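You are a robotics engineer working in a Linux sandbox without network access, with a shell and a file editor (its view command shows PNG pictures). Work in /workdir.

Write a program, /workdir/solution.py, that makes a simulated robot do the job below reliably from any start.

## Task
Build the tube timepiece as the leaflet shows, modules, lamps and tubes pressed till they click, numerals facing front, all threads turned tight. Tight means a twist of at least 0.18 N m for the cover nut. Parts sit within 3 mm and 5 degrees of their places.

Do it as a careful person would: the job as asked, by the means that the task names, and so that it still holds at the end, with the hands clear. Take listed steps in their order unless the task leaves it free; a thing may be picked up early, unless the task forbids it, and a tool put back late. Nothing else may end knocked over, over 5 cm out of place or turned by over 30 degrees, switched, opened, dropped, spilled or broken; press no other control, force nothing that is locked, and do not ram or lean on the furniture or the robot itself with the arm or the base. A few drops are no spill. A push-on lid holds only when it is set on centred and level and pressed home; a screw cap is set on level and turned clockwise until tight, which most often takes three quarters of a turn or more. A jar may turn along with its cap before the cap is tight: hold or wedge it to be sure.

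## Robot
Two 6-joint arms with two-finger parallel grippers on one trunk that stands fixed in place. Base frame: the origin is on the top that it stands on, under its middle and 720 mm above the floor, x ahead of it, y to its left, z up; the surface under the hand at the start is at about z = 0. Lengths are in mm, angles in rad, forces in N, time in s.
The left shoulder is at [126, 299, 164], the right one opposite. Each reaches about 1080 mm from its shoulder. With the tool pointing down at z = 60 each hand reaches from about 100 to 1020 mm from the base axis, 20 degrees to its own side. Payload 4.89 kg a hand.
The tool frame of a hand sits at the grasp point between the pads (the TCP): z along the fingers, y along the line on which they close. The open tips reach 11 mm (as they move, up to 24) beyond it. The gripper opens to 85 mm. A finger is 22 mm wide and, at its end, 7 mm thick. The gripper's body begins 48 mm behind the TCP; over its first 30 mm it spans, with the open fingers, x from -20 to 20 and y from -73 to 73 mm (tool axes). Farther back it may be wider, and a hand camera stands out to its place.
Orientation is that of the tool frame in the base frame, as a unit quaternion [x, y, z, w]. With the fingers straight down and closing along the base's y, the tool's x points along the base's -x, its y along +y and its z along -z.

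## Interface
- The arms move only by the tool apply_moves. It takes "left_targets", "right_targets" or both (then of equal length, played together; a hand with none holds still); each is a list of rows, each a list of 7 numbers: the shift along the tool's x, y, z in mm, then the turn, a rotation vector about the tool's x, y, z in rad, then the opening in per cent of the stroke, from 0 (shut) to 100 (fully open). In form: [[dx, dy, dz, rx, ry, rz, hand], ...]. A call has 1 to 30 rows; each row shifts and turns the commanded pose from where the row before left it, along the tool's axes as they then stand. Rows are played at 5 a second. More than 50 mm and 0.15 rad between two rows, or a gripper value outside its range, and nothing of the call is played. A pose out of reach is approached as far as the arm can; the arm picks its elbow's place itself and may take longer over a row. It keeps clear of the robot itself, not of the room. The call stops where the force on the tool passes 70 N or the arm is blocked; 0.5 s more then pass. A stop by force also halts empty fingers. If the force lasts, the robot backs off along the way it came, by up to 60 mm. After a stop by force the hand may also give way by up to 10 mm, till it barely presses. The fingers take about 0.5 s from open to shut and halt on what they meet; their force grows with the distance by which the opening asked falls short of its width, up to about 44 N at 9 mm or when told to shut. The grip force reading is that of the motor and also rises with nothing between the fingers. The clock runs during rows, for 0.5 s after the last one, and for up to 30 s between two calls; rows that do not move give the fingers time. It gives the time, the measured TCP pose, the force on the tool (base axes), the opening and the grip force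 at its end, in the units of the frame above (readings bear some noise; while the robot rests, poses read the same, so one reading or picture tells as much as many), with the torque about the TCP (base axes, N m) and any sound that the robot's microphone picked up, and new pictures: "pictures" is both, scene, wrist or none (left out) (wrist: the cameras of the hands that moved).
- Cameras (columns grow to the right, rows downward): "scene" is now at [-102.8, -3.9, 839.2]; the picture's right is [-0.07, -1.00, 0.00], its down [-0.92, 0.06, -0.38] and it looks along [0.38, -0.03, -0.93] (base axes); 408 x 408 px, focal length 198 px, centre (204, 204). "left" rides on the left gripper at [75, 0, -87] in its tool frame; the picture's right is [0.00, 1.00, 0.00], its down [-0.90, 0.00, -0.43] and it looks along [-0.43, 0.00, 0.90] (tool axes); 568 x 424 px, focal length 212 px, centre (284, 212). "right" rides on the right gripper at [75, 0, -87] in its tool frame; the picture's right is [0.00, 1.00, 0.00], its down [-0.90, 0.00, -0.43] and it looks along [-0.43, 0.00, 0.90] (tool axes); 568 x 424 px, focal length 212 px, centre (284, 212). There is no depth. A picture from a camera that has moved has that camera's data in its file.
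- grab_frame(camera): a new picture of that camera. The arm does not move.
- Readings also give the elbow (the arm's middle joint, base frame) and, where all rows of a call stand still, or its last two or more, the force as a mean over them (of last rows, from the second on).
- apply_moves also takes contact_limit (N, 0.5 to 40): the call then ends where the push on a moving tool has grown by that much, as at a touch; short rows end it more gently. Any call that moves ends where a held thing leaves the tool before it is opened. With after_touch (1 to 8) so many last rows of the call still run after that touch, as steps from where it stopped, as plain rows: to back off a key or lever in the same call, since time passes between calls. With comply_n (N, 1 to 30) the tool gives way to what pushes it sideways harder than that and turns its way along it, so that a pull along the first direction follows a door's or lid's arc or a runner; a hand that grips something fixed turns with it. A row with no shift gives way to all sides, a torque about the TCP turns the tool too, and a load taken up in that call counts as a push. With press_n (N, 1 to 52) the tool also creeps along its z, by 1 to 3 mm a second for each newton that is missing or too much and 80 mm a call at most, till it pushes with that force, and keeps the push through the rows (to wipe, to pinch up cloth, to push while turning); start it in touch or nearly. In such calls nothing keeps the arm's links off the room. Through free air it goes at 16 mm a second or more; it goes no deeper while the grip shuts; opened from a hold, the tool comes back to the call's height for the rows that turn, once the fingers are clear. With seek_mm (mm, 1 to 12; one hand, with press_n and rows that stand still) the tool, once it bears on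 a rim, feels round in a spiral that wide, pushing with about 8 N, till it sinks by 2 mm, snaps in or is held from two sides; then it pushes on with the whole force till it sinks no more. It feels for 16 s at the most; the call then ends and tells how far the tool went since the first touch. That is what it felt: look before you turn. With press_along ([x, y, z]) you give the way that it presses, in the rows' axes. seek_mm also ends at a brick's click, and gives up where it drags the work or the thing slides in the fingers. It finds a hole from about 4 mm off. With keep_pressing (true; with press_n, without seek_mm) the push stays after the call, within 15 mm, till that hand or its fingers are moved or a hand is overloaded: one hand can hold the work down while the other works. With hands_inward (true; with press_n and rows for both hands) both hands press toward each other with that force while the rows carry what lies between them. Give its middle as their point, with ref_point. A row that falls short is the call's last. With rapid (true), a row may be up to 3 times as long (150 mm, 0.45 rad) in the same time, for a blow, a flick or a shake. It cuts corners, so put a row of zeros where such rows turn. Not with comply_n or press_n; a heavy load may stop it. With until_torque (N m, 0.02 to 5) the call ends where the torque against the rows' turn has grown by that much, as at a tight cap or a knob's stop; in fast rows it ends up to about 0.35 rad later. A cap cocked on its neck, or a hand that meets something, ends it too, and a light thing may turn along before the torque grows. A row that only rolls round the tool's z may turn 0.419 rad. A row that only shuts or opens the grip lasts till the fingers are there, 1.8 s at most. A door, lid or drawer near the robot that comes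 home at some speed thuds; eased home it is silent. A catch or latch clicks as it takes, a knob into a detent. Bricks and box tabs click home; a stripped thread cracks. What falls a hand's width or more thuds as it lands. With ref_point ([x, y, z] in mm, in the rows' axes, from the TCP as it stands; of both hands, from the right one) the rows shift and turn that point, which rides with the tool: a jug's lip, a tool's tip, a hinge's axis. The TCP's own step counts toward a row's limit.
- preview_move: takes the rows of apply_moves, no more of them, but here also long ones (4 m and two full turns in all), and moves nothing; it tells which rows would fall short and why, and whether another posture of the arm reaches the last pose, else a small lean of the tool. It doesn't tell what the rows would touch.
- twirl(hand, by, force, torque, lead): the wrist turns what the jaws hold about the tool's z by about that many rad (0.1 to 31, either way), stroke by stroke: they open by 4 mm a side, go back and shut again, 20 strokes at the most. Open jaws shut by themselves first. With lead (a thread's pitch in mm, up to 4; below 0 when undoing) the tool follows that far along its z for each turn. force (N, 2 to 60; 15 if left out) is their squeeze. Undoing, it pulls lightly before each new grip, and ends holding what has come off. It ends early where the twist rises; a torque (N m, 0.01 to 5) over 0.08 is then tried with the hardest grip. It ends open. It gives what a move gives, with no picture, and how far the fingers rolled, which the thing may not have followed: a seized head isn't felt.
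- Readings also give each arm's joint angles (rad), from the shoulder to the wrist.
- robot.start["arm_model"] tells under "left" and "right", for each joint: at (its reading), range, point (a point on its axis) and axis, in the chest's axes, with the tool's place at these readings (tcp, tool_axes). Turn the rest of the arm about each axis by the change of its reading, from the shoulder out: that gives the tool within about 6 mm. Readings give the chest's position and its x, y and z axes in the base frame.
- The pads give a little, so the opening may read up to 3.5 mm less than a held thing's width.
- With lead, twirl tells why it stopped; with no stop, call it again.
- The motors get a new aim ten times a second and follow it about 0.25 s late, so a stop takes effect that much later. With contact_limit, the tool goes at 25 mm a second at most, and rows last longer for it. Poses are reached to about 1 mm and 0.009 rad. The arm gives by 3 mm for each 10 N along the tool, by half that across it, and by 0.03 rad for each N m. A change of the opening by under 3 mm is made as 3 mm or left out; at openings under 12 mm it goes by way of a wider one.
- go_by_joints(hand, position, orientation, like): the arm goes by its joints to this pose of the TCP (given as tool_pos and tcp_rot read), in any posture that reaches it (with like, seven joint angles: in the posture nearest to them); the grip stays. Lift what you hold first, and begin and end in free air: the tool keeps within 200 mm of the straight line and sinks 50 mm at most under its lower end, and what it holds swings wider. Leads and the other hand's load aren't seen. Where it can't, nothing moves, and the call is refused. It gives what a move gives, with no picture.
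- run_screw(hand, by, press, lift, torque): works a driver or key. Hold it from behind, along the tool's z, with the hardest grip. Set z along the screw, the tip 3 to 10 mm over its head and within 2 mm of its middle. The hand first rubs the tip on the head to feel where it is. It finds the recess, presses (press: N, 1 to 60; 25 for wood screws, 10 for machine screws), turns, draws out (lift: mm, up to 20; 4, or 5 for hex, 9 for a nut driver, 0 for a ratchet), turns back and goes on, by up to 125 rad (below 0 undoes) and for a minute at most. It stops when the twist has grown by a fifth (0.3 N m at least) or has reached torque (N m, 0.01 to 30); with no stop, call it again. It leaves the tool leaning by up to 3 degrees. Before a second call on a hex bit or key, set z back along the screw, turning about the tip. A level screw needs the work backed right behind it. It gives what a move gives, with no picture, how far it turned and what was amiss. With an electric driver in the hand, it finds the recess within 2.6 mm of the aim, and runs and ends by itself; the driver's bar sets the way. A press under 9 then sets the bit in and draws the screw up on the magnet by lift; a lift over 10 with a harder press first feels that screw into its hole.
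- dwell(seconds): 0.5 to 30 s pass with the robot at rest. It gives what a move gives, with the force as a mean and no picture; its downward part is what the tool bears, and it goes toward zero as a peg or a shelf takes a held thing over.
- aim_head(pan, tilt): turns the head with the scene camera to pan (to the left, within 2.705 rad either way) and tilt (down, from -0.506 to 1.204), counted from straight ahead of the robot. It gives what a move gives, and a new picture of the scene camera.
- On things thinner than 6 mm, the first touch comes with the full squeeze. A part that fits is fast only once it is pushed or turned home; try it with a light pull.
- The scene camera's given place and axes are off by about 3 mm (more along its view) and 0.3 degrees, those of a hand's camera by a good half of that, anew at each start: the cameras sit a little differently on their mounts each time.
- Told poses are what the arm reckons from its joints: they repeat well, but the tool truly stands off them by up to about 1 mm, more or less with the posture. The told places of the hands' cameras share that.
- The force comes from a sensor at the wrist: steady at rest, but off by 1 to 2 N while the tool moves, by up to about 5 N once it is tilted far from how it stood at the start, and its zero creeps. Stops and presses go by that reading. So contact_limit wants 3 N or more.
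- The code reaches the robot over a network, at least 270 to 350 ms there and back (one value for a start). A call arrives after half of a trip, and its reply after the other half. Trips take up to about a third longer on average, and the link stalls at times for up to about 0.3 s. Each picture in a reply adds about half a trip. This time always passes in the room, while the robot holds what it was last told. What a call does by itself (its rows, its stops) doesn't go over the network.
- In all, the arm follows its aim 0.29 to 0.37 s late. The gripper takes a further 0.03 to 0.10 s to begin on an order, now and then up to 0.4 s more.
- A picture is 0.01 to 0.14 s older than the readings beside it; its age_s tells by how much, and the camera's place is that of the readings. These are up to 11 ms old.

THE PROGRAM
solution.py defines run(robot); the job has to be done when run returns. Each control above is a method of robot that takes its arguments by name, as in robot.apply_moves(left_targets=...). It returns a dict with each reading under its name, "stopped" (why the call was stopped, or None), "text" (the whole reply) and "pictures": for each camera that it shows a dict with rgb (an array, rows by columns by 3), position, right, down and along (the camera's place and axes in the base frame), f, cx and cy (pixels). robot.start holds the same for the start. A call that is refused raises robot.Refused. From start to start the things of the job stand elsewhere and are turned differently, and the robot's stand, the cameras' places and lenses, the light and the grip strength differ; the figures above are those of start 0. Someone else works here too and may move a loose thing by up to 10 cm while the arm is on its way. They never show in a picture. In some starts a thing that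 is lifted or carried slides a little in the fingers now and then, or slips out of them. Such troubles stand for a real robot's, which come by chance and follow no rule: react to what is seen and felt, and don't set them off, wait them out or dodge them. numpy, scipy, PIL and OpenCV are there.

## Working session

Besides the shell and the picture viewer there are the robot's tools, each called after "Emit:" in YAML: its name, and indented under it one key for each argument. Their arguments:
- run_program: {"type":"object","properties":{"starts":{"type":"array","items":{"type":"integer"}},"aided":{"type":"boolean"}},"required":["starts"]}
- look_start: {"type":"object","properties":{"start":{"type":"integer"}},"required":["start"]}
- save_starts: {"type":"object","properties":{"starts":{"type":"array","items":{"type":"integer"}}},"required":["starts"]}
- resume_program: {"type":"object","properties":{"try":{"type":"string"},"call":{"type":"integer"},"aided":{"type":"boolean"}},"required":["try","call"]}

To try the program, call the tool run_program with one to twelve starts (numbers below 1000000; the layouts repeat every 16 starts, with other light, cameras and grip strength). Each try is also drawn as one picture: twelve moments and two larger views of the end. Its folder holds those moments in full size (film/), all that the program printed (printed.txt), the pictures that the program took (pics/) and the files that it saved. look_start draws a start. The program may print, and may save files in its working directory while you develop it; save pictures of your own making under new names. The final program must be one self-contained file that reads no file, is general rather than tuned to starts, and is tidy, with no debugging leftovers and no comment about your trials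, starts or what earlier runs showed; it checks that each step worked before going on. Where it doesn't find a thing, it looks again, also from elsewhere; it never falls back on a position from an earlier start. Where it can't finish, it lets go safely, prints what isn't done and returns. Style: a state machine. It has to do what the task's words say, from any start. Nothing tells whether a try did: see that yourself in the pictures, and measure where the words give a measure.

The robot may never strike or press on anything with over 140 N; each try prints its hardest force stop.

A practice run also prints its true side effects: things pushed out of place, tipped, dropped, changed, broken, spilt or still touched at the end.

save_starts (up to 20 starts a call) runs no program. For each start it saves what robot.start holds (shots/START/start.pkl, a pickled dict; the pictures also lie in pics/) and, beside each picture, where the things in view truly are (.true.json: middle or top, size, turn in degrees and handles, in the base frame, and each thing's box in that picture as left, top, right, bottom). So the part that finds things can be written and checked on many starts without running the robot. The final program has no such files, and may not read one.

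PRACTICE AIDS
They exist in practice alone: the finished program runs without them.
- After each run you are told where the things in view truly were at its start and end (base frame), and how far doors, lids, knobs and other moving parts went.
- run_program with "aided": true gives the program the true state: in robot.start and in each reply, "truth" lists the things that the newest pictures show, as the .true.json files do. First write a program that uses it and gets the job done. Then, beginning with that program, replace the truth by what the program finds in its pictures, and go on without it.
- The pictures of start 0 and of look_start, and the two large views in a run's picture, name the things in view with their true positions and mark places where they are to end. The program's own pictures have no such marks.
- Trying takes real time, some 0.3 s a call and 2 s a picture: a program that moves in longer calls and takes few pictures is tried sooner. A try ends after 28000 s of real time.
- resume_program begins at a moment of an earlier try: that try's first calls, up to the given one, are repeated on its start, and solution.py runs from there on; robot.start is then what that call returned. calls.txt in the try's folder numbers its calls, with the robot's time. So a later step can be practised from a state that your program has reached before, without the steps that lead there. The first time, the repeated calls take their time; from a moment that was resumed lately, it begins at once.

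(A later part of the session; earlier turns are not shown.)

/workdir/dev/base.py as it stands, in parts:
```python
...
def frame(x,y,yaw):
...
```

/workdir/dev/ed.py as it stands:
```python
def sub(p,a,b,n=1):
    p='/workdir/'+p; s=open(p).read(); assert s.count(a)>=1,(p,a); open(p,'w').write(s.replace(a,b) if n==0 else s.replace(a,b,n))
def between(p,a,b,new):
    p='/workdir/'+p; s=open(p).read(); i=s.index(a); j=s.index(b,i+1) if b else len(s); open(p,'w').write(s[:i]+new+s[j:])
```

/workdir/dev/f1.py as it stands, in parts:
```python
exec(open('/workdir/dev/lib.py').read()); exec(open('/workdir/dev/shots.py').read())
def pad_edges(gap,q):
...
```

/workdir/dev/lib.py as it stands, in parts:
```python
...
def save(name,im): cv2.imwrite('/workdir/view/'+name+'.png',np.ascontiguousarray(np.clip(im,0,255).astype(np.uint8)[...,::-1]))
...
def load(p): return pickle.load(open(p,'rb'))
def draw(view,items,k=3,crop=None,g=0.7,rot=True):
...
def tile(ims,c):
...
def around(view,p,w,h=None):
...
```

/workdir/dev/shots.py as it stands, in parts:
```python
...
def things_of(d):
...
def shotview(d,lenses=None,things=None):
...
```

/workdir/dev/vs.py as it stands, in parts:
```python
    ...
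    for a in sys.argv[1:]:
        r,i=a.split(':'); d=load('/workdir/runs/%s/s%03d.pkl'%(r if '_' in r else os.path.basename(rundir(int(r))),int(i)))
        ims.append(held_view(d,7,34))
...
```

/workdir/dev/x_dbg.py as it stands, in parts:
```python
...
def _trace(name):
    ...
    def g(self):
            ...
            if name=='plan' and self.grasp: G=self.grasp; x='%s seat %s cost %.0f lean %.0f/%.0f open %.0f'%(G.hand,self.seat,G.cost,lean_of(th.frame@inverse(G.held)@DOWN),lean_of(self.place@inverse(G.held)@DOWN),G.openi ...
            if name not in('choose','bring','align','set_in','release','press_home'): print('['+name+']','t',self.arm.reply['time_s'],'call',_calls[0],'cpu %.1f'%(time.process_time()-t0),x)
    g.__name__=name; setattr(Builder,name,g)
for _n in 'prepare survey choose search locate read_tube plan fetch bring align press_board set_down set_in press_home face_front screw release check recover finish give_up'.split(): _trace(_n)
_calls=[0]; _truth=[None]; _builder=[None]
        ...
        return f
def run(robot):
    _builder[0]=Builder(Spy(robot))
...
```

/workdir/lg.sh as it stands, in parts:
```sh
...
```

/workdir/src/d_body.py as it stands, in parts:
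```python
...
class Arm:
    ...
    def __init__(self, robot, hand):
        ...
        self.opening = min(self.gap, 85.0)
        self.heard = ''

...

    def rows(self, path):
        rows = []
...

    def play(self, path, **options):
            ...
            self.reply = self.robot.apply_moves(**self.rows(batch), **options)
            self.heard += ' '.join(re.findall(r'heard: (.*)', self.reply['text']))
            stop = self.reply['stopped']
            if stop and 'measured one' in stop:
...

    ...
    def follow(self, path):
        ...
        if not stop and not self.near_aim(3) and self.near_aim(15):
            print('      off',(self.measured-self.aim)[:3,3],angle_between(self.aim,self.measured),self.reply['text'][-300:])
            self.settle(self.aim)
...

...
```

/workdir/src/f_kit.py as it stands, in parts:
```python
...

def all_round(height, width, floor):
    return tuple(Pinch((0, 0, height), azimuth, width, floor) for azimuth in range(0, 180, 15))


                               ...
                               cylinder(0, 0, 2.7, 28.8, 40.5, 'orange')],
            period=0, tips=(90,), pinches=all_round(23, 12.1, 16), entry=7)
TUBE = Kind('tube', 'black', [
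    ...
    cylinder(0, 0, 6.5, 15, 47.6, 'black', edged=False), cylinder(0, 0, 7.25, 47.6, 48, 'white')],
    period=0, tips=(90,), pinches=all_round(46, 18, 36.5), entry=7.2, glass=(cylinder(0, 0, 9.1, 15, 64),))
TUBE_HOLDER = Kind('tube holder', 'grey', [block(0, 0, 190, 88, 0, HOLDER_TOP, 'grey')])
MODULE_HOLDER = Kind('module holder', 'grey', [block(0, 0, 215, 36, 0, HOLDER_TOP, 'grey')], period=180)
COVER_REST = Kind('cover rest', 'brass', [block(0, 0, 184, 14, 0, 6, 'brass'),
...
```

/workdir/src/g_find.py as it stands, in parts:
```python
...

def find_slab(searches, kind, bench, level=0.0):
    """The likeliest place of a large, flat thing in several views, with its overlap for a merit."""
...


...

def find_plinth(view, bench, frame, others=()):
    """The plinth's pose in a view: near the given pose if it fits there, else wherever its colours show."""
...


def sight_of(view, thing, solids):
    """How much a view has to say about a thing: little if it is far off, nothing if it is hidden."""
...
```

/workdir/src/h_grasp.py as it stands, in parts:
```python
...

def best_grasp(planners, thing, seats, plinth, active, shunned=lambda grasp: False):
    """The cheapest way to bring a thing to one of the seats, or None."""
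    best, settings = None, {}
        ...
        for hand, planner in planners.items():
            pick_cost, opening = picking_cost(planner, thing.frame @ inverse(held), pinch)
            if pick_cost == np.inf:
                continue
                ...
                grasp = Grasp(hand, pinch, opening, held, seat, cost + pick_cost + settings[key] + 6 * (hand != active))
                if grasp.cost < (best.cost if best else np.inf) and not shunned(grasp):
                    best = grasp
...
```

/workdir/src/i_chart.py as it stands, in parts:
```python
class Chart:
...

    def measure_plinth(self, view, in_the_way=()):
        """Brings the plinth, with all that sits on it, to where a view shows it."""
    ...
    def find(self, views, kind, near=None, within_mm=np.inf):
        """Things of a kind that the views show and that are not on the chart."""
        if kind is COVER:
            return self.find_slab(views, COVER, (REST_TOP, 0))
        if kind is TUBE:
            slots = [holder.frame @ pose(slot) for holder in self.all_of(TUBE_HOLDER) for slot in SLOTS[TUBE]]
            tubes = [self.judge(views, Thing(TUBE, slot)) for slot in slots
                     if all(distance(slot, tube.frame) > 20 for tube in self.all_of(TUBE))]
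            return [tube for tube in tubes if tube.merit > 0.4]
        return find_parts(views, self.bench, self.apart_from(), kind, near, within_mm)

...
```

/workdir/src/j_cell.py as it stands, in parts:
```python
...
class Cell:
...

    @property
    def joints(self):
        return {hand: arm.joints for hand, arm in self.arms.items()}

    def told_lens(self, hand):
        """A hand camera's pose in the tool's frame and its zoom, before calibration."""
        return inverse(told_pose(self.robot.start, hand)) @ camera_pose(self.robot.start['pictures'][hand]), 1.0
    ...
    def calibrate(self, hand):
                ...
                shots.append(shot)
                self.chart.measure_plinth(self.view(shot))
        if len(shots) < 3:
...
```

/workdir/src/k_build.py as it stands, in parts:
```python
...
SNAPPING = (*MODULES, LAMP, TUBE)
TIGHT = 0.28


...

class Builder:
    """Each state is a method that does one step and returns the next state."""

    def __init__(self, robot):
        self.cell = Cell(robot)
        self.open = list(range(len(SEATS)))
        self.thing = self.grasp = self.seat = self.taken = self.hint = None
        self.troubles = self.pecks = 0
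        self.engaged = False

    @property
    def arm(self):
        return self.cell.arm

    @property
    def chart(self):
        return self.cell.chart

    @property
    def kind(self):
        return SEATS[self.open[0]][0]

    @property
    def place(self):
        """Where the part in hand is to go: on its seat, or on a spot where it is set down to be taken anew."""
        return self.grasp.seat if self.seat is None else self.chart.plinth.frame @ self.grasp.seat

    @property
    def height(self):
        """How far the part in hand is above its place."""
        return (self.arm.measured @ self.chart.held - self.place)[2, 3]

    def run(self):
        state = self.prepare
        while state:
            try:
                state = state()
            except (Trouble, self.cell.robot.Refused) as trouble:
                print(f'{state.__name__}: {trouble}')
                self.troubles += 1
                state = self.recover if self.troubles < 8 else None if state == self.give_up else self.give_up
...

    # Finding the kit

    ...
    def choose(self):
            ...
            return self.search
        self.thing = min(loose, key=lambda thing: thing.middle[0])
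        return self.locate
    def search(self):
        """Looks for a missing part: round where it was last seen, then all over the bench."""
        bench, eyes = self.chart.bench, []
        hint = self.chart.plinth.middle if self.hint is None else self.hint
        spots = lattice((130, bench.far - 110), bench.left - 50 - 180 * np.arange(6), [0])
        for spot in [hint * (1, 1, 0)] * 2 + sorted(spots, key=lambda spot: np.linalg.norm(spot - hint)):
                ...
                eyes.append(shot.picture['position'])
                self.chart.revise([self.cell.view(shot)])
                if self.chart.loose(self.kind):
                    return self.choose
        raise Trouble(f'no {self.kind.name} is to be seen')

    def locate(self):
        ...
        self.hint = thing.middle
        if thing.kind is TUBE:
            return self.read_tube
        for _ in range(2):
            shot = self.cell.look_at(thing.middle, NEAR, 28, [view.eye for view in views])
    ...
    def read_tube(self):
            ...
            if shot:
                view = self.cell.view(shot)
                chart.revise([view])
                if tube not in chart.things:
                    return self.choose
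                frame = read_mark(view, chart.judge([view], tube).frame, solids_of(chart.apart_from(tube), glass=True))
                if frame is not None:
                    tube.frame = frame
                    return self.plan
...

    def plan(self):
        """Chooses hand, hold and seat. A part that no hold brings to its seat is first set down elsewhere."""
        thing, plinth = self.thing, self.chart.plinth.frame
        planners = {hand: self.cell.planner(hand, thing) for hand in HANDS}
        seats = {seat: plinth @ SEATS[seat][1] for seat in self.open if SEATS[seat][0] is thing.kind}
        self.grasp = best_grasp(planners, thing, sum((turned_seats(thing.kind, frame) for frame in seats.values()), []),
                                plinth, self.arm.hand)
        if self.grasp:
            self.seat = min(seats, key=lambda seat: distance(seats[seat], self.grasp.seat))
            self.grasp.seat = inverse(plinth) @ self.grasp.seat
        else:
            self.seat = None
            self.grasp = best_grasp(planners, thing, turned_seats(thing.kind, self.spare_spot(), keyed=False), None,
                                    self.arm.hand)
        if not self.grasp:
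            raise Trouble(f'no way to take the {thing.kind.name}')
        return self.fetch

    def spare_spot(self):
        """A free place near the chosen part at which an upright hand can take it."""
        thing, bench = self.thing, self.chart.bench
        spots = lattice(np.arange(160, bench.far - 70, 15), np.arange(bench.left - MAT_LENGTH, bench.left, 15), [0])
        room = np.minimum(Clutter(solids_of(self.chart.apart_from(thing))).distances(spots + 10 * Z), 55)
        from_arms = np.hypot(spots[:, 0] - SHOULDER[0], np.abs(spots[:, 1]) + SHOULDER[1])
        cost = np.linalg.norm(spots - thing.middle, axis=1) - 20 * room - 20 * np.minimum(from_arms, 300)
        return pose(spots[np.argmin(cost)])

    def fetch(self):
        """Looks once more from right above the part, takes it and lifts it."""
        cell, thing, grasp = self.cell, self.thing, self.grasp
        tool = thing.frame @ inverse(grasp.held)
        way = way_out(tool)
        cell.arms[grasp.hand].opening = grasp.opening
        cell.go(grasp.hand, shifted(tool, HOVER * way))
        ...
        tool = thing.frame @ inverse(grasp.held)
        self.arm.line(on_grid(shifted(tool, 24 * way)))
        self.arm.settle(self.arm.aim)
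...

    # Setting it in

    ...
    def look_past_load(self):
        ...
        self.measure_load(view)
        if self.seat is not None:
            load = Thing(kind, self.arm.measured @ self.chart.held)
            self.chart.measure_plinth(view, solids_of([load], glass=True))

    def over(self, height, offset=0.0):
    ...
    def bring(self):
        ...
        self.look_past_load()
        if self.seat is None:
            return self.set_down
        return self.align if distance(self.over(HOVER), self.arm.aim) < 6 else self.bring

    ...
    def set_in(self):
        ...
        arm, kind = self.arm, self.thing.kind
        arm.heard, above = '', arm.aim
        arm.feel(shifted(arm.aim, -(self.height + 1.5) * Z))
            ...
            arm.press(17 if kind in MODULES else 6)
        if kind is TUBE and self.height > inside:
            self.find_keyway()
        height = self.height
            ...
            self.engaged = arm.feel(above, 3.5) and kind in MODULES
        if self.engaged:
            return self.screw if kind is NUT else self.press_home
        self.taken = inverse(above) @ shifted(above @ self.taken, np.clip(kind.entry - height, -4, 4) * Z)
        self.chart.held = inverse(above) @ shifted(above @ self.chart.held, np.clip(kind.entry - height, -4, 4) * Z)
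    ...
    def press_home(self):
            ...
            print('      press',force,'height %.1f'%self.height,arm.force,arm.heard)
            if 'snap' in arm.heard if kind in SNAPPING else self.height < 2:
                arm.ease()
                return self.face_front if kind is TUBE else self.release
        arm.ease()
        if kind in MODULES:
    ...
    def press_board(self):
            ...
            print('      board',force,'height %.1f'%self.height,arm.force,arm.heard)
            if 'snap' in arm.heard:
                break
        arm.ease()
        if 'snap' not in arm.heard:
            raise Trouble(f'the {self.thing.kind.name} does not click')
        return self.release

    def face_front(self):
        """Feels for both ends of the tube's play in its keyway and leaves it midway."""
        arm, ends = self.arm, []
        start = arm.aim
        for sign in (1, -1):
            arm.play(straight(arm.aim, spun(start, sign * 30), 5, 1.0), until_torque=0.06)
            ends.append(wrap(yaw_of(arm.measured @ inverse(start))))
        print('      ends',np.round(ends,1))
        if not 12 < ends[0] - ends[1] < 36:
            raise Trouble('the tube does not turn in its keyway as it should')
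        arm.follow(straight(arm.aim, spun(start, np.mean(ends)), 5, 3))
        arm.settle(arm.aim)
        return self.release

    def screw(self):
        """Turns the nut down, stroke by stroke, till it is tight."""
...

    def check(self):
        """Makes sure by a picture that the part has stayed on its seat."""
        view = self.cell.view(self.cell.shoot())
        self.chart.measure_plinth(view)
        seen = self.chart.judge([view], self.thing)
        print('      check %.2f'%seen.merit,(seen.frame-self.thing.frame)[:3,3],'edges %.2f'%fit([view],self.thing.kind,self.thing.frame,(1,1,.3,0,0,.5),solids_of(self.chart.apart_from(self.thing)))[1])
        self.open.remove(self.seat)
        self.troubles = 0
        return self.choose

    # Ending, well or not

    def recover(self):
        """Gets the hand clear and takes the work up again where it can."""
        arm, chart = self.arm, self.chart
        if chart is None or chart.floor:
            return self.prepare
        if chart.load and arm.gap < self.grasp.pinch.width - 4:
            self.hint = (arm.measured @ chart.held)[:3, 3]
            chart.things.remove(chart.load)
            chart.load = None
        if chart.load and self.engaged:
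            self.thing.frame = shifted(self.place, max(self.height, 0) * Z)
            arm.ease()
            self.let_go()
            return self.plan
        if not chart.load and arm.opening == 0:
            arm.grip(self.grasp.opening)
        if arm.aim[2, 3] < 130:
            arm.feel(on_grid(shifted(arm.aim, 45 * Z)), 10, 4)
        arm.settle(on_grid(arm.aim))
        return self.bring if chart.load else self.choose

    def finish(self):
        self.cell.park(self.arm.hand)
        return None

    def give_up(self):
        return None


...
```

```bash
cd /workdir && ./lg.sh 9 150 | grep -v "shot \|stroke\|twist\|TRUE\|load \|miss " | awk '/read_tube|mark/{p=1} p' | head -90
```

```text
      mark 1.34 at -73
[read_tube] t 1035.8 call 473 cpu 2.8 tube [237.78 306.28   7.  ] y-73 t0 m0.64
[plan] t 1035.8 call 473 cpu 0.1 right seat 15 cost 6 lean 0/0 open 31
      hover 0.5743841951791478 [-0.75 -0.13  0.  ] 0.0
[fetch] t 1049.8 call 482 cpu 0.1 
      peck 0 touch 1.4 height 1.4 [0.9 0.5 0.3]  [-0.14 -0.14]
      ! apply_moves 493 None ['snap']
      press 18 height 0.1 [-2.8 -4.1 16.4] snap
      ! apply_moves 495 stopped in row 2 (right hand): the torque grew by the amount asked; the commanded pose is now the measured one []
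      ! apply_moves 496 stopped in row 2 (right hand): the torque grew by the amount asked; the commanded pose is now the measured one ['pop']
      ends [ 0.2 -0.2]
[face_front] t 1076.9 call 496 cpu 0.0 
face_front: the tube does not turn in its keyway as it should
      ! apply_moves 498 None ['snap']
[recover] t 1082.4 call 500 cpu 0.0 
[plan] t 1082.4 call 500 cpu 0.1 right seat 13 cost 3 lean 0/0 open 31
      hover 0.38203445777890555 [-0.56 -0.01  0.  ] 1.7075472925031877e-06
[fetch] t 1090.7 call 503 cpu 0.2 
fetch: the tube is not as it was
[recover] t 1092.2 call 504 cpu 0.0 
[locate] t 1092.2 call 504 cpu 0.0 tube [227.18 -29.46  29.89] y62 t0 m0.64
      mark 0.16 at 364
      mark 0.93 at 415
[read_tube] t 1105.9 call 510 cpu 0.7 tube [226.6  -29.46  29.89] y56 t0 m0.64
[plan] t 1105.9 call 510 cpu 0.1 right seat 13 cost 3 lean 0/0 open 31
      hover 0.4203709868622276 [-0.37 -0.11  0.  ] 2.4148365394514667e-06
[fetch] t 1125.0 call 519 cpu 0.2 
bring: the plinth does not show
[recover] t 1131.1 call 523 cpu 0.0 
bring: the plinth does not show
[recover] t 1137.0 call 527 cpu 0.0 
bring: the plinth does not show
[recover] t 1143.0 call 531 cpu 0.0 
bring: the plinth does not show
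[recover] t 1149.0 call 535 cpu 0.0 
bring: the plinth does not show
[recover] t 1154.9 call 539 cpu 0.0 
bring: the plinth does not show
[give_up] t 1158.8 call 542 cpu 0.0 
Not done: tube, tube, tube, tube, tube, tube
```

```bash
cd /workdir && ./lg.sh 21 150 | grep  "press \|peck" | tail -42; grep -n "" runs/039_start21/calls.txt | sed -n 514,523p | cut -c1-260
```

```text
      peck 0 touch 5.9 height 3.2 [-1.5 -4.1 15.5]  [0.22 0.31]
      press 18 height 0.4 [-1.1 -3.8 15.5] snap
      peck 0 touch 6.3 height 5.6 [-2.4 -3.9 19. ]  [0.08 0.07]
      peck 1 touch 7.6 height 6.0 [-2.2 -4.1 18.9]  [-0.1  0.3]
      press 18 height 6.0 [-1.9 -3.4 15.7] 
      press 25 height 2.8 [-2.1 -3.5 18.5] 
      press 32 height 1.1 [-4.1 -6.5 31.3] snap
      peck 0 touch 5.6 height 3.8 [-1.9 -3.3 16. ]  [0.4  0.23]
      press 18 height 2.9 [-1.5 -3.9 17.9] 
      press 25 height 0.1 [-4.3 -5.6 24.7] snap
      peck 0 touch 0.0 height 0.0 [-0.6  0.4  0. ]  [ 0.02 -0.66]
      press 6 height 0.0 [-1.4  1.7  5.1] 
      peck 0 touch -0.3 height -0.3 [ 0.1 -0.3  1.6]  [0.2  0.25]
      press 6 height -0.3 [-0.1 -0.9  3.9] 
      peck 0 touch 0.2 height 0.2 [0.2 0.5 0.9]  [-0.25  0.06]
      press 6 height 0.1 [-1.1  2.   6.6] 
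      peck 0 touch 6.0 height 5.8 [-2.9 -3.2  6.2]  [ 0.56 -1.62]
      peck 1 touch 9.9 height 6.9 [ 0.2 -1.8  3.6]  [0.19 0.02]
      peck 0 touch 8.4 height 8.3 [-1.6  2.5  6.8]  [-2.85 -0.59]
      peck 1 touch 6.0 height 5.9 [-0.8  0.8  5.6]  [ 0.31 -0.45]
      peck 0 touch 0.8 height 0.8 [-0.8  0.5  1.4]  [ 0.04 -0.37]
      press 18 height 0.6 [-2.2  4.8 17.4] 
      press 25 height -0.6 [-2.4  7.5 25.7] snap
      peck 0 touch 1.3 height 1.3 [-0.1  0.5  0.7]  [0.18 0.14]
      press 18 height 1.0 [-2.1  2.7 16.4] 
      press 25 height 0.0 [-2.9  8.1 24.5] snap
      peck 0 touch 1.5 height 1.5 [-0.8  0.8  0.9]  [ 0.15 -0.12]
      press 18 height 1.2 [-1.5  5.1 18.4] 
      press 25 height 0.2 [-1.6  7.7 24.6] snap
      peck 0 touch 1.7 height 1.7 [-0.1  0.5  1.1]  [ 0.12 -0.15]
      press 18 height 0.3 [-2.8  4.8 17.1] snap
      peck 0 touch 1.8 height 1.8 [ 0.1 -0.1  1.4]  [ 0.31 -0.19]
      press 18 height 0.6 [-2.6 -4.1 19. ] snap
      peck 0 touch 1.5 height 1.5 [0.3 0.1 1.2]  [-0.48  0.56]
      press 18 height 0.5 [-4.2 -0.7 16.1] snap
      peck 0 touch 0.7 height 0.7 [ 0.3 -0.2  1.2]  [0.41 0.03]
      press 18 height -0.6 [-2.4 -5.6 19.7] snap
      peck 0 touch 1.0 height 1.0 [0.  0.  1.5]  [-0.08  0.25]
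      press 18 height -0.2 [-2.9 -4.5 18.8] snap
      peck 0 touch 1.3 height 1.3 [ 0.6 -0.5  1.7]  [0.11 0.3 ]
      press 18 height 0.1 [-2.6 -2.9 15.9] snap
514:514 1082.0 s apply_moves
515:515 1085.1 s apply_moves
516:516 1087.0 s apply_moves
517:517 1088.3 s apply_moves
518:518 1089.4 s apply_moves
519:519 1093.6 s apply_moves
520:520 1095.1 s apply_moves
521:521 1096.2 s go_by_joints
522:522 1097.4 s apply_moves
523:523 1098.7 s apply_moves
```

```bash
cd /workdir && for d in runs/039_* runs/036_* runs/037_*; do echo $d $(stat -c %y $d/s000.pkl | cut -c12-19) $(stat -c %y $d/log.txt | cut -c12-19) $(tail -1 $d/calls.txt); done; ls runs/039_start21 | head -5; ./lg.sh 21 150 | grep "^\[" | awk '{n=$1; t=$3; c=$5; T[n]+=t-p; C[n]+=c-q; U[n]+=$7; p=t; q=c} END{for(k in T) print k,T[k],C[k],U[k]}'
```

```text
runs/039_start21 17:26:12 17:52:23 695 1432.3 s apply_moves
runs/039_start9 17:26:11 17:47:53 542 1158.8 s apply_moves
runs/036_start16 15:51:22 16:14:09 597 1095.7 s grab_frame
runs/036_start25 15:51:31 16:04:18 357 625.8 s apply_moves
runs/037_start16 16:28:12 16:44:13 577 899.9 s apply_moves
runs/037_start19 16:28:11 16:36:45 243 470.1 s apply_moves
runs/037_start21 16:28:15 16:58:29 692 1214.8 s apply_moves
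runs/037_start25 16:28:19 16:35:00 215 411.3 s grab_frame
calls.txt
film
film.png
log.txt
pics
[finish] 9.6 2 0.4
[prepare] 11 6 0.4
[screw] 254.1 112 0.4
[locate] 156.4 64 12.9
[check] 267.4 162 4.6
[plan] 0 0 5.4
[recover] 6.4 5 0
[survey] 108.5 40 15
[face_front] 218.8 109 0
[read_tube] 75.4 27 5.2
[fetch] 324.7 168 6.1
```

```bash
cd /workdir && grep -n "shot\|read_tube" runs/039_start21/log.txt | tail -22 | head -14 | cut -c1-120; cat > dev/h1.py <<'E'
exec(open('/workdir/dev/lib.py').read()); exec(open('/workdir/dev/shots.py').read())
ims=[]
for i in sys.argv[2:]:
    d=load('/workdir/runs/%s/s%03d.pkl'%(sys.argv[1],int(i))); v=shotview(d); T=things_of(d)
    H=[t for t in T if t.kind is TUBE_HOLDER][0]; print(H.frame[:3,3],yaw_of(H.frame))
    F,sh=home_in([v],H.kind,H.frame,LEVEL,solids_of([t for t in T if t is not H],True)); print(F[:3,3],yaw_of(F),sh)
    it=edge_items(v,[Thing(H.kind,F)])+[(carry(F,np.vstack([SLOTS[TUBE],SLOTS[LAMP]])+(0,0,7)),(255,0,0))]
    ims.append(draw(v,it,3,around(v,H.middle,130,100)))
save('h1',tile(ims,2))
E
```

```text
438:   shot 101 right t 1243.9 [ 147. -154.  146.] yaw -73 lean 0
442:   shot 102 right t 1249.7 [251. 203. 105.] yaw 0 lean 15
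444:[read_tube] t 1249.7 call 600 cpu 0.4 tube [293.08 203.27   7.  ] y-84 t0 m0.62
446:   shot 103 right t 1256.0 [293. 203. 123.] yaw 80 lean 0
449:   shot 104 right t 1270.3 [  72. -163.  145.] yaw 172 lean 0
452:   shot 105 right t 1275.3 [  72. -163.  104.] yaw 172 lean 1
456:   shot 106 right t 1278.8 [  72. -163.  104.] yaw 172 lean 0
467:   shot 107 right t 1303.2 [  72. -163.  146.] yaw 171 lean 0
471:   shot 108 right t 1311.6 [258. 253. 105.] yaw 0 lean 15
473:[read_tube] t 1311.6 call 632 cpu 0.4 tube [300.26 252.81   7.  ] y-87 t0 m0.56
475:   shot 109 right t 1317.6 [300. 253. 123.] yaw 78 lean 0
478:   shot 110 right t 1332.7 [ 121. -157.  147.] yaw 172 lean 0
481:   shot 111 right t 1337.8 [ 121. -157.  104.] yaw 172 lean 1
485:   shot 112 right t 1341.4 [ 121. -157.  104.] yaw 172 lean 0
```

```bash
cd /workdir && grep "shot" runs/039_start21/log.txt | tail -8 | cut -c1-100; python3 dev/h1.py 039_start21 108 109 114 115
```

```text
   shot 112 right t 1341.4 [ 121. -157.  104.] yaw 172 lean 0
   shot 113 right t 1365.7 [ 121. -157.  146.] yaw 172 lean 0
   shot 114 right t 1374.1 [265. 302. 105.] yaw 0 lean 15
   shot 115 right t 1380.6 [307. 302. 123.] yaw 102 lean 0
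   shot 116 right t 1395.5 [ 195. -148.  146.] yaw 172 lean 0
   shot 117 right t 1400.7 [ 195. -148.  103.] yaw 172 lean 1
   shot 118 right t 1404.2 [ 195. -148.  103.] yaw 172 lean 1
   shot 119 right t 1422.7 [ 195. -148.  146.] yaw 165 lean 1
[267.43 232.25   0.  ] -96.33467013029318
[270.61 231.74  -0.26] -98.14030053299993 0.7321428571428571
[267.43 232.25   0.  ] -96.33467013029318
[271.03 231.47  -0.2 ] -98.17949069605837 0.9
[267.43 232.25   0.  ] -96.33467013029318
[270.81 231.87  -0.74] -98.20863607540149 0.5966386554621849
[267.43 232.25   0.  ] -96.33467013029318
[269.01 232.25  -0.89] -96.45349918674675 0.5350877192982456
```

View /workdir/view/h1.png

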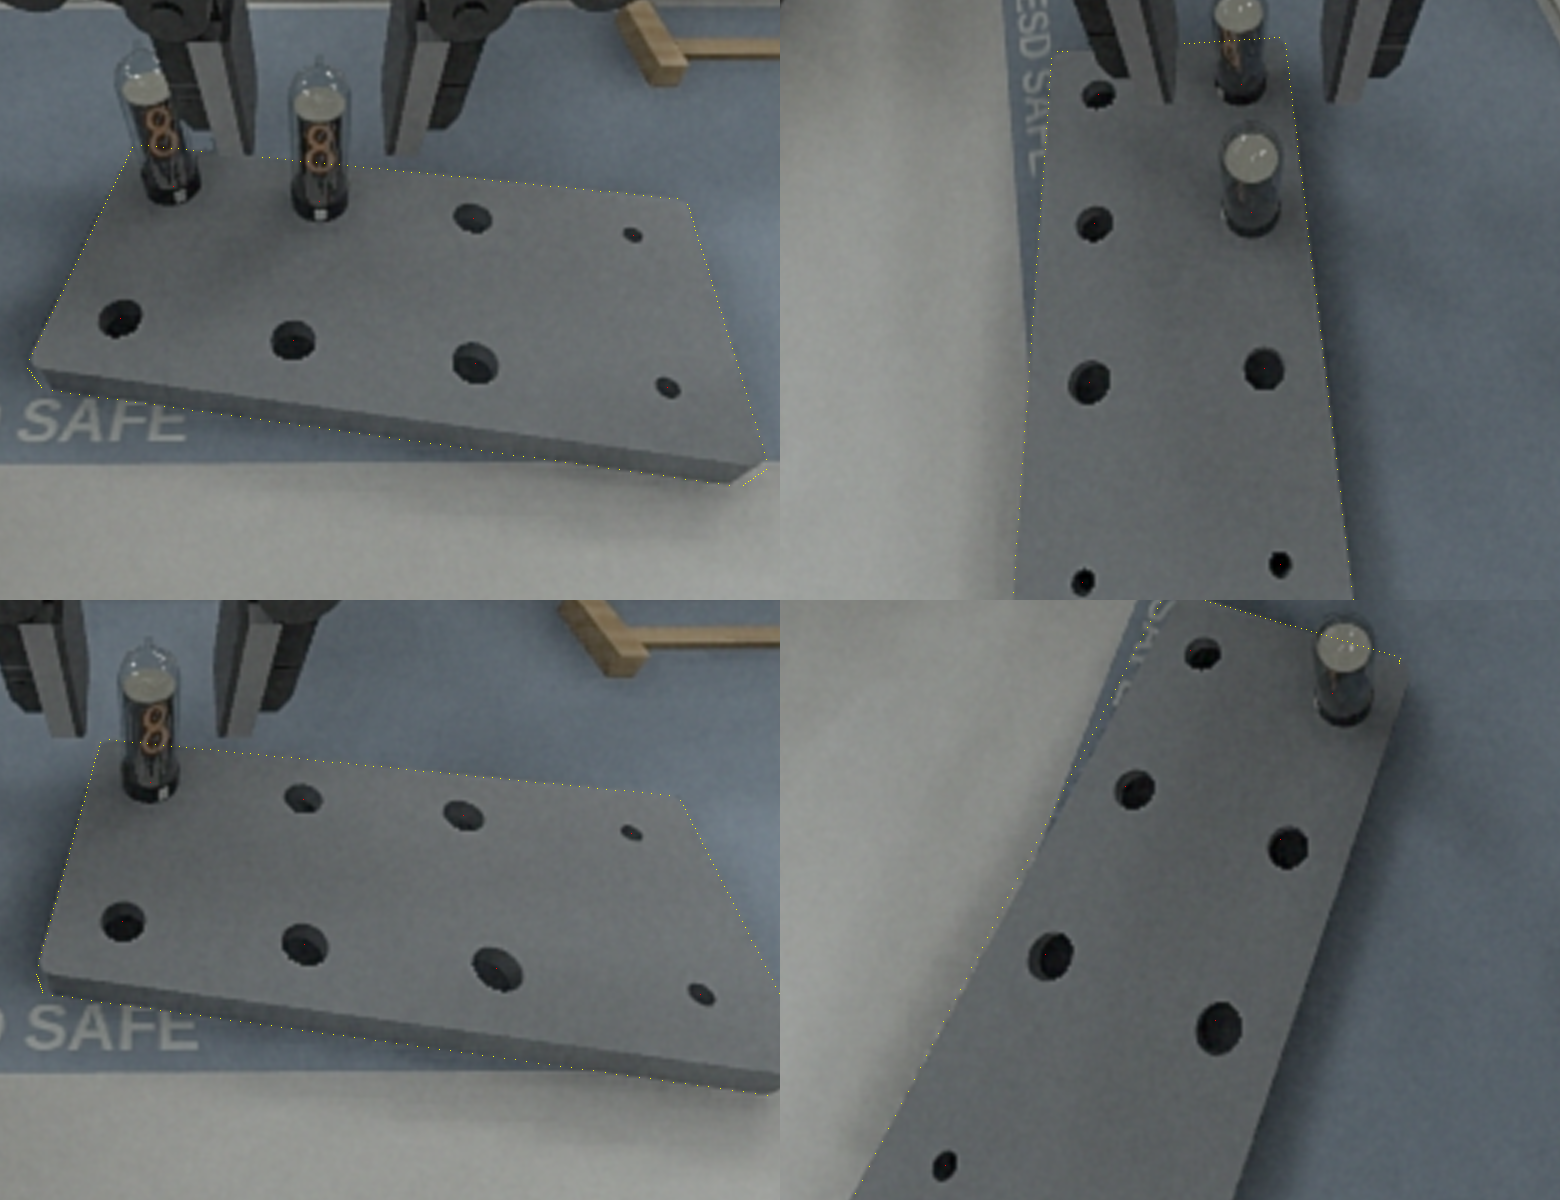

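```bash
cd /workdir && python3 - <<'E'
exec(open('dev/ed.py').read())
K='src/k_build.py'
between(K,"class Builder:","    # Finding the kit",'''class Builder:
    """Each state is a method that does one step and returns the next state.

    The part in work is the thing. It goes to a seat on the plinth or, where no hold brings it there, to a
    spare place in its holder or on the mat to be taken anew. It is engaged once it is in its socket.
    """

    def __init__(self, robot):
        self.cell = Cell(robot)
        self.open = list(range(len(SEATS)))
        self.thing = self.grasp = self.seat = self.host = self.taken = self.hint = None
        self.troubles = self.pecks = 0
        self.engaged, self.failed = False, []

    @property
    def arm(self):
        return self.cell.arm

    @property
    def chart(self):
        return self.cell.chart

    @property
    def kind(self):
        return SEATS[self.open[0]][0]

    @property
    def place(self):
        """Where the part in hand is to go."""
        return self.host.frame @ self.grasp.seat if self.host else self.grasp.seat

    @property
    def height(self):
        """How far the part in hand is above its place."""
        return (self.arm.measured @ self.chart.held - self.place)[2, 3]

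    def run(self):
        state = self.prepare
        while state:
            try:
                state = state()
            except (Trouble, self.cell.robot.Refused) as trouble:
                print(f'{state.__name__}: {trouble}')
                self.troubles += 1
                state = self.recover if self.troubles < PATIENCE else self.give_up if self.troubles < PATIENCE + 3 else None
        if self.open:
            print('Not done:', ', '.join(SEATS[seat][0].name for seat in self.open))

''')
sub(K,"TIGHT = 0.28\n","TIGHT, PATIENCE = 0.28, 10\n")
between(K,"    def plan(self):","    def fetch(self):",'''    def plan(self):
        """Chooses hand, hold and seat. A part that no hold brings to its seat is first set down elsewhere."""
        thing, plinth = self.thing, self.chart.plinth
        planners = {hand: self.cell.planner(hand, thing) for hand in HANDS}
        seats = {seat: plinth.frame @ SEATS[seat][1] for seat in self.open if SEATS[seat][0] is thing.kind}
        frames = sum((turned_seats(thing.kind, frame) for frame in seats.values()), [])
        nearest = min(frames, key=lambda frame: distance(frame, thing.frame) + angle_between(frame, thing.frame) / 100)
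        self.engaged = lean_of(thing.frame) < 5 and np.all(np.abs(nearest - thing.frame)[:3, 3] < (2, 2, thing.kind.entry))
        self.host, self.grasp = plinth, best_grasp(planners, thing, [nearest] if self.engaged else frames, plinth.frame,
                                                   self.arm.hand, self.failed)
        if self.grasp:
            self.seat = min(seats, key=lambda seat: distance(seats[seat], self.grasp.seat))
        elif not self.engaged:
            self.seat, (self.host, frames) = None, self.spare_places()
            self.grasp = best_grasp(planners, thing, frames, None, self.arm.hand, self.failed)
        if not self.grasp:
            raise Trouble(f'no way to take the {thing.kind.name}')
        if self.host:
            self.grasp.seat = inverse(self.host.frame) @ self.grasp.seat
        return self.fetch

    def spare_places(self):
        """Where the chosen part can stand for an upright hand to take it: in its holder if it has pins, else nearby."""
        thing, chart, bench = self.thing, self.chart, self.chart.bench
        for holder in chart.all_of(TUBE_HOLDER) if thing.kind in (LAMP, TUBE) else ():
            return holder, sum((turned_seats(thing.kind, slot, keyed=False) for slot in chart.free_slots(thing.kind)), [])
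        spots = lattice(np.arange(160, bench.far - 70, 15), np.arange(bench.left - MAT_LENGTH, bench.left, 15), [0])
        room = np.minimum(Clutter(solids_of(chart.apart_from(thing))).distances(spots + 10 * Z), thing.kind.radius + 35)
        from_arms = np.hypot(spots[:, 0] - SHOULDER[0], np.abs(spots[:, 1]) + SHOULDER[1])
        cost = np.linalg.norm(spots - thing.middle, axis=1) - 20 * room - 20 * np.minimum(from_arms, 300)
        return None, turned_seats(thing.kind, pose(spots[np.argmin(cost)]), keyed=False)

''')
between(K,"        self.arm.line(on_grid(shifted(tool, 24 * way)))","    # Setting it in",'''        return self.take

    def take(self):
        """Closes the fingers on the part and lifts it, unless it sits in its socket already."""
        arm, thing, grasp = self.arm, self.thing, self.grasp
        tool = thing.frame @ inverse(grasp.held)
        self.failed.append(tool)
        arm.line(on_grid(shifted(tool, 24 * way_out(tool))))
        arm.settle(arm.aim)
        unloaded = arm.force[2]
        if arm.feel(on_grid(tool), 6, 4):
            raise Trouble(f'the fingers met something on their way to the {thing.kind.name}')
        if abs(arm.grip(0) - grasp.pinch.width) > 2.5:
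            raise Trouble(f'the fingers did not close on the {thing.kind.name}')
        self.chart.load, self.pecks, arm.heard = thing, 0, []
        self.chart.held = self.taken = pose(carry(inverse(arm.measured), tool[:3, 3]) * (1, 0, 1)) @ grasp.held
        if self.engaged:
            return self.screw if thing.kind is NUT else self.press_home
        start = arm.aim
        stuck = arm.feel(shifted(start, 9 * Z), 12, 3)
        print('      weight %.1f'%(unloaded-arm.force[2]))
        if stuck or unloaded - arm.force[2] > 3.5:
            arm.feel(start, 12)
            self.let_go()
            raise Trouble(f'the {thing.kind.name} does not come free')
        arm.line(shifted(start, HOVER * Z))
        self.failed.pop()
        return self.bring

''')
sub(K,"""        if self.seat is not None:
            load = Thing(kind, self.arm.measured @ self.chart.held)
            self.chart.measure_plinth(view, solids_of([load], glass=True))
""","""        if self.host:
            load = Thing(kind, self.arm.measured @ self.chart.held)
            self.chart.measure(self.host, view, solids_of([load], glass=True))
""")
sub(K,"""        if self.seat is None:
            return self.set_down
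""","""        if not self.host:
            return self.set_down
""")
sub(K,"arm.heard, above = '', arm.aim","arm.heard, above = [], arm.aim")
sub(K,"""        if kind is TUBE and self.height > inside:
""","""        if kind is TUBE and self.seat is not None and self.height > inside:
""")
sub(K,"""        if self.engaged:
            return self.screw if kind is NUT else self.press_home
        self.taken""","""        if self.engaged and self.seat is None:
            return self.release
        if self.engaged:
            return {NUT: self.screw, TUBE: self.face_front}.get(kind, self.press_home)
        self.taken""")
sub(K,"""            if 'snap' in arm.heard if kind in SNAPPING else self.height < 2:
                arm.ease()
                return self.face_front if kind is TUBE else self.release
""","""            if arm.clicked if kind in SNAPPING else self.height < 2:
                arm.ease()
                return self.release
""")
sub(K,"""            if 'snap' in arm.heard:
                break
        arm.ease()
        if 'snap' not in arm.heard:
""","""            if arm.clicked:
                break
        arm.ease()
        if not arm.clicked:
""")
between(K,"    def face_front(self):","    def screw(self):",'''    def face_front(self):
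        """Feels for both ends of the tube's play in its keyway and leaves it midway."""
        arm, ends = self.arm, []
        arm.ease()
        start = arm.aim
        for sign in (1, -1):
            arm.play(straight(arm.aim, spun(start, sign * 30), 5, 1.2), until_torque=0.06)
            ends.append(wrap(yaw_of(arm.measured @ inverse(start))))
        print('      ends',np.round(ends,1),arm.heard)
        arm.follow(straight(arm.aim, spun(start, np.mean(ends) if 19 < ends[0] - ends[1] < 32 else 0), 5, 3))
        arm.settle(arm.aim)
        return self.press_home

''')
between(K,"    def check(self):","def run(robot):",'''    def check(self):
        """Makes sure that the part has stayed on its seat: by its click if it has one, else by pictures."""
        thing, chart = self.thing, self.chart
        if thing.kind in SNAPPING and not self.arm.clicked:
            thing.seated = False
            raise Trouble(f'the {thing.kind.name} sprang out again')
        if thing.kind not in SNAPPING:
            shot = self.cell.shoot()
            if not self.shows_seated(shot):
                shot = self.cell.look_at(thing.middle, NEAR, 30, [shot.picture['position']])
                if shot and not self.shows_seated(shot):
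                    chart.things.remove(thing)
                    raise Trouble(f'the {thing.kind.name} is not on its seat')
        self.open.remove(self.seat)
        self.troubles, self.failed = 0, []
        return self.choose

    def shows_seated(self, shot):
        thing, view = self.thing, self.cell.view(shot)
        self.chart.measure(self.chart.plinth, view)
        share = fit([view], thing.kind, thing.frame, (1, 1, 0.3, 0, 0, 0.5), solids_of(self.chart.apart_from(thing)))[1]
        print('      check %.2f'%share)
        return share > 0.35

    # Ending, well or not

    def recover(self):
        """Gets the hand clear and takes the work up again where it can."""
        arm, chart = self.arm, self.chart
        if chart is None or chart.floor:
            return self.prepare
        if chart.load and arm.gap < self.grasp.pinch.width - 4:
            self.hint = (arm.measured @ chart.held)[:3, 3]
            chart.things.remove(chart.load)
            chart.load, self.engaged = None, False
        if chart.load and self.engaged:
            return self.back_out
        if not chart.load and arm.opening == 0:
            arm.grip(self.grasp.opening)
        if arm.aim[2, 3] < 130:
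            arm.feel(on_grid(shifted(arm.aim, 45 * Z)), 10, 4)
        arm.settle(on_grid(arm.aim))
        return self.bring if chart.load else self.choose

    def back_out(self):
        """Draws a part that would not go home out of its socket. If it sticks, it is left there and taken anew."""
        arm = self.arm
        arm.ease()
        start = arm.aim
        if arm.opening == 0 and not arm.feel(shifted(start, (self.thing.kind.entry + 5 - self.height) * Z), 3.5):
            self.engaged, self.pecks = False, self.pecks + 1
            return self.align
        arm.feel(start)
        self.thing.frame = shifted(self.place, max(self.height, 0) * Z)
        self.let_go()
        return self.plan

    def give_up(self):
        """Puts down what is in hand, on a free spot if the way there is open."""
        arm, chart = self.arm, self.chart
        if chart and chart.load and not self.engaged and self.troubles == PATIENCE:
            spot = self.free_spot()
            self.cell.go(arm.hand, shifted(arm.aim, spot + HOVER * Z - (arm.aim @ chart.held)[:3, 3]))
        if chart and chart.load:
            arm.feel(shifted(arm.aim, -arm.aim[2, 3] * Z), 4, 4)
            self.let_go()
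        return self.finish

    def finish(self):
        """Stands the working arm up, clear of everything."""
        if self.chart:
            self.cell.park(self.arm.hand)
        return None


''')
between(K,"    def spare_places(self):","    def fetch(self):",'''    def spare_places(self):
        """Where the chosen part can stand, and on what: in its holder if it has pins, else on the mat."""
        kind, holders = self.thing.kind, self.chart.all_of(TUBE_HOLDER)
        host = holders[0] if holders and kind in (LAMP, TUBE) else None
        frames = self.chart.free_slots(kind) if host else [pose(self.free_spot())]
        return host, sum((turned_seats(kind, frame, keyed=False) for frame in frames), [])

    def free_spot(self):
        """A free spot on the bench near the chosen part that an upright hand can reach."""
        thing, bench = self.thing, self.chart.bench
        spots = lattice(np.arange(160, bench.far - 70, 15), np.arange(bench.left - MAT_LENGTH, bench.left, 15), [0])
        room = Clutter(solids_of(self.chart.apart_from(thing))).distances(spots + 10 * Z)
        from_arms = np.hypot(spots[:, 0] - SHOULDER[0], np.abs(spots[:, 1]) + SHOULDER[1])
        ease = np.minimum(room, thing.kind.radius + 35) + np.minimum(from_arms, 300)
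        return spots[np.argmin(np.linalg.norm(spots - thing.middle, axis=1) - 20 * ease)]

''')
B='src/d_body.py'
sub(B,"self.heard = ''","self.heard = []")
sub(B,"""            self.heard += ' '.join(re.findall(r'heard: (.*)', self.reply['text']))
""","""            self.heard += re.findall('snap|pop', ' '.join(re.findall('heard: (.*)', self.reply['text'])))
""")
sub(B,"""    def rows(self, path):""",'''    @property
    def clicked(self):
        """Whether the last that was heard is a part snapping in, and not one popping out."""
        return self.heard[-1:] == ['snap']

    def rows(self, path):''')
C='src/i_chart.py'
between(C,"    def measure_plinth(","    def find_slab(",'''    def measure(self, host, view, in_the_way=()):
        """Brings the plinth or the holder, with all that sits on it, to where a view shows it."""
        solids = [*solids_of(self.apart_from(host), glass=True), *in_the_way]
        frame = find_again(view, self.bench, host.kind, upright(*host.frame[:2, 3], 0, yaw_of(host.frame)), solids)
        change = frame @ inverse(host.frame)
        for thing in self.things:
            if thing is host or thing.seated and host.kind is PLINTH:
                thing.frame = change @ thing.frame

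    def free_slots(self, kind):
        """The places in the holder in which no part of this kind is known to stand."""
        slots = [holder.frame @ pose(slot) for holder in self.all_of(TUBE_HOLDER) for slot in SLOTS[kind]]
        return [slot for slot in slots if all(distance(slot, thing.frame) > 20 for thing in self.all_of(kind))]

''')
between(C,"        if kind is TUBE:\n            slots","        return find_parts",'''        if kind is TUBE:
            tubes = [self.judge(views, Thing(TUBE, slot)) for slot in self.free_slots(TUBE)]
            tubes = [tube for tube in tubes if tube.merit > 0.4]
            if tubes or self.loose(TUBE) or self.floor:
                return tubes
''')
between('src/g_find.py',"def find_plinth(","def sight_of",'''def find_again(view, bench, kind, frame, others=()):
    """A large thing's pose in a view: near the given pose if it fits there, else wherever its colours show."""
    found, share = home_in([view], kind, frame, LEVEL, others)
    if share < 0.5:
        rough = find_slab([Search(view, bench, [])], kind, bench).frame
        found, share = max([(found, share), home_in([view], kind, rough, LEVEL, others)], key=lambda fit: fit[1])
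    if share < 0.3:
        raise Trouble(f'the {kind.name} does not show')
    return found


''')
sub('src/j_cell.py',"self.chart.measure_plinth(self.view(shot))","self.chart.measure(plinth, self.view(shot))")
H='src/h_grasp.py'
sub(H,"active, shunned=lambda grasp: False):\n    \"\"\"The cheapest way to bring a thing to one of the seats, or None.\"\"\"","active, failed=()):\n    \"\"\"The cheapest way to bring a thing to one of the seats, or None. Poses like those that failed cost more.\"\"\"")
sub(H,"""            pick_cost, opening = picking_cost(planner, thing.frame @ inverse(held), pinch)
""","""            tool = thing.frame @ inverse(held)
            pick_cost, opening = picking_cost(planner, tool, pinch)
            pick_cost += 20 * sum(angle_between(tool, other) < 20 for other in failed)
""")
sub(H," and not shunned(grasp):",":")
F='src/f_kit.py'
between(F,"TUBE_HOLDER = Kind(","MODULE_HOLDER = Kind","""TUBE_HOLDER = Kind('tube holder', 'grey', [block(0, 0, 190, 88, 0, HOLDER_TOP, 'grey')],
                   tuple(circle(x, y, HOLDER_TOP, radius, 'black') for y in (-26, 26)
                         for x, radius in ((-75, 5.4), (-25, 5.4), (25, 5.4), (75, 2.9))))
""")
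sub(F,"""def all_round(height, width, floor):
    return tuple(Pinch((0, 0, height), azimuth, width, floor) for azimuth in range(0, 180, 15))
""","""def all_round(height, width, floor, cost=0.0):
    return tuple(Pinch((0, 0, height), azimuth, width, floor, cost) for azimuth in range(0, 180, 15))
""")
sub(F,"pinches=all_round(23, 12.1, 16), entry=7)","pinches=all_round(23, 12.1, 16) + all_round(23, 12.1, 8.5, 40), entry=7)")
sub(F,"pinches=all_round(46, 18, 36.5), entry=7.2, glass=(cylinder(0, 0, 9.1, 15, 64),))","pinches=all_round(46, 18, 36.5) + all_round(38, 18, 15, 40), entry=7.2,\n    glass=(cylinder(0, 0, 9.1, 15, 64),))")
D='dev/x_dbg.py'
sub(D,"plan fetch bring","plan fetch take back_out bring")
sub(D,"('choose','bring','align','set_in','release','press_home')","('choose','bring','align','set_in','release','press_home','fetch','face_front')")
E
./mk.sh dev/x_dbg.py && python3 -c "import solution" ; rm -f log.txt
cat > dev/h2.py <<'E'
exec(open('/workdir/dev/lib.py').read()); exec(open('/workdir/dev/shots.py').read())
for i in (108,109,114,115):
    d=load('/workdir/runs/039_start21/s%03d.pkl'%i); v=shotview(d); T=things_of(d)
    H=[t for t in T if t.kind is TUBE_HOLDER][0]; out=[]
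    for r1,r2 in ((5,2.6),(5.4,2.9),(5.8,3.2)):
        TUBE_HOLDER.holes=tuple(circle(x, y, HOLDER_TOP, radius, 'black') for y in (-26, 26) for x, radius in ((-75, r1), (-25, r1), (25, r1), (75, r2)))
        F,sh=home_in([v],H.kind,H.frame,LEVEL,solids_of([t for t in T if t is not H],True)); out.append('%s %.2f %.2f'%(F[:3,3],yaw_of(F),sh))
    print(*out,sep=' | ')
E
python3 dev/h2.py
```

```text
[270.6  231.74  -0.23] -98.15 0.53 | [270.58 231.74  -0.21] -98.13 0.59 | [270.57 231.72  -0.19] -98.14 0.80
[271.01 231.42  -0.41] -98.17 0.64 | [270.99 231.4   -0.46] -98.17 0.73 | [271.01 231.42  -0.43] -98.18 0.91
[270.84 231.95  -0.72] -98.23 0.41 | [270.71 231.87  -0.5 ] -98.19 0.51 | [270.7  231.84  -0.49] -98.18 0.72
[270.5  231.56  -0.37] -97.58 0.49 | [270.97 231.32  -0.2 ] -97.90 0.61 | [271.38 231.19  -0.03] -98.15 0.81
```

```bash
cd /workdir && python3 - <<'E'
exec(open('dev/ed.py').read())
K='src/k_build.py'; C='src/i_chart.py'
sub('src/f_kit.py',"((-75, 5.4), (-25, 5.4), (25, 5.4), (75, 2.9))","((-75, 5.9), (-25, 5.9), (25, 5.9), (75, 3.25))")
sub(C,"            if tubes or self.loose(TUBE) or self.floor:\n","            if tubes or near is None:\n")
sub(C,'''        """Things of a kind that the views show and that are not on the chart."""''','''        """Things of a kind that the views show and that are not on the chart.

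        Tubes are looked for outside of their holder only near a given place.
        """''')
sub(K,"""                self.chart.revise([self.cell.view(shot)])
                if self.chart.loose(self.kind):
                    return self.choose
""","""                view = self.cell.view(shot)
                chart.revise([view])
                if self.kind is TUBE and len(chart.all_of(TUBE)) < KIT[TUBE]:
                    chart.things += chart.find([view], TUBE, spot)[:1]
                if any(thing not in known for thing in chart.loose(self.kind)):
                    return self.choose
""")
sub(K,"""        bench, eyes = self.chart.bench, []
        hint = self.chart.plinth.middle if self.hint is None else self.hint
""","""        chart, bench, known, eyes = self.chart, self.chart.bench, self.chart.loose(self.kind), []
        hint = chart.plinth.middle if self.hint is None else self.hint
""")
sub(K,"key=lambda thing: thing.middle[0])","key=lambda thing: (thing.middle[2] < 45, thing.middle[0]))")
sub(K,"""        if thing.kind is TUBE:
            return self.read_tube
""","""        if thing.kind is TUBE and lean_of(thing.frame) < 5:
            return self.read_tube
""")
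sub(K,"""        if chart.load and arm.gap < self.grasp.pinch.width - 4:
            self.hint""","""        dropped = chart.load and arm.gap < self.grasp.pinch.width - 4
        if dropped:
            self.hint""")
sub(K,"        return self.bring if chart.load else self.choose\n","        return self.search if dropped else self.bring if chart.load else self.choose\n")
sub(K,"key=lambda thing: (thing.middle[2] < 45, thing.middle[0]))","key=lambda thing: (carry(thing.frame, thing.kind.corners)[:, 2].min() < 20, thing.middle[0]))")
sub('src/d_body.py',",self.reply['text'][-300:])",")")
E
./mk.sh dev/x_dbg.py && python3 -c "import solution" ; rm -f log.txt
```

```text
(no output)
```

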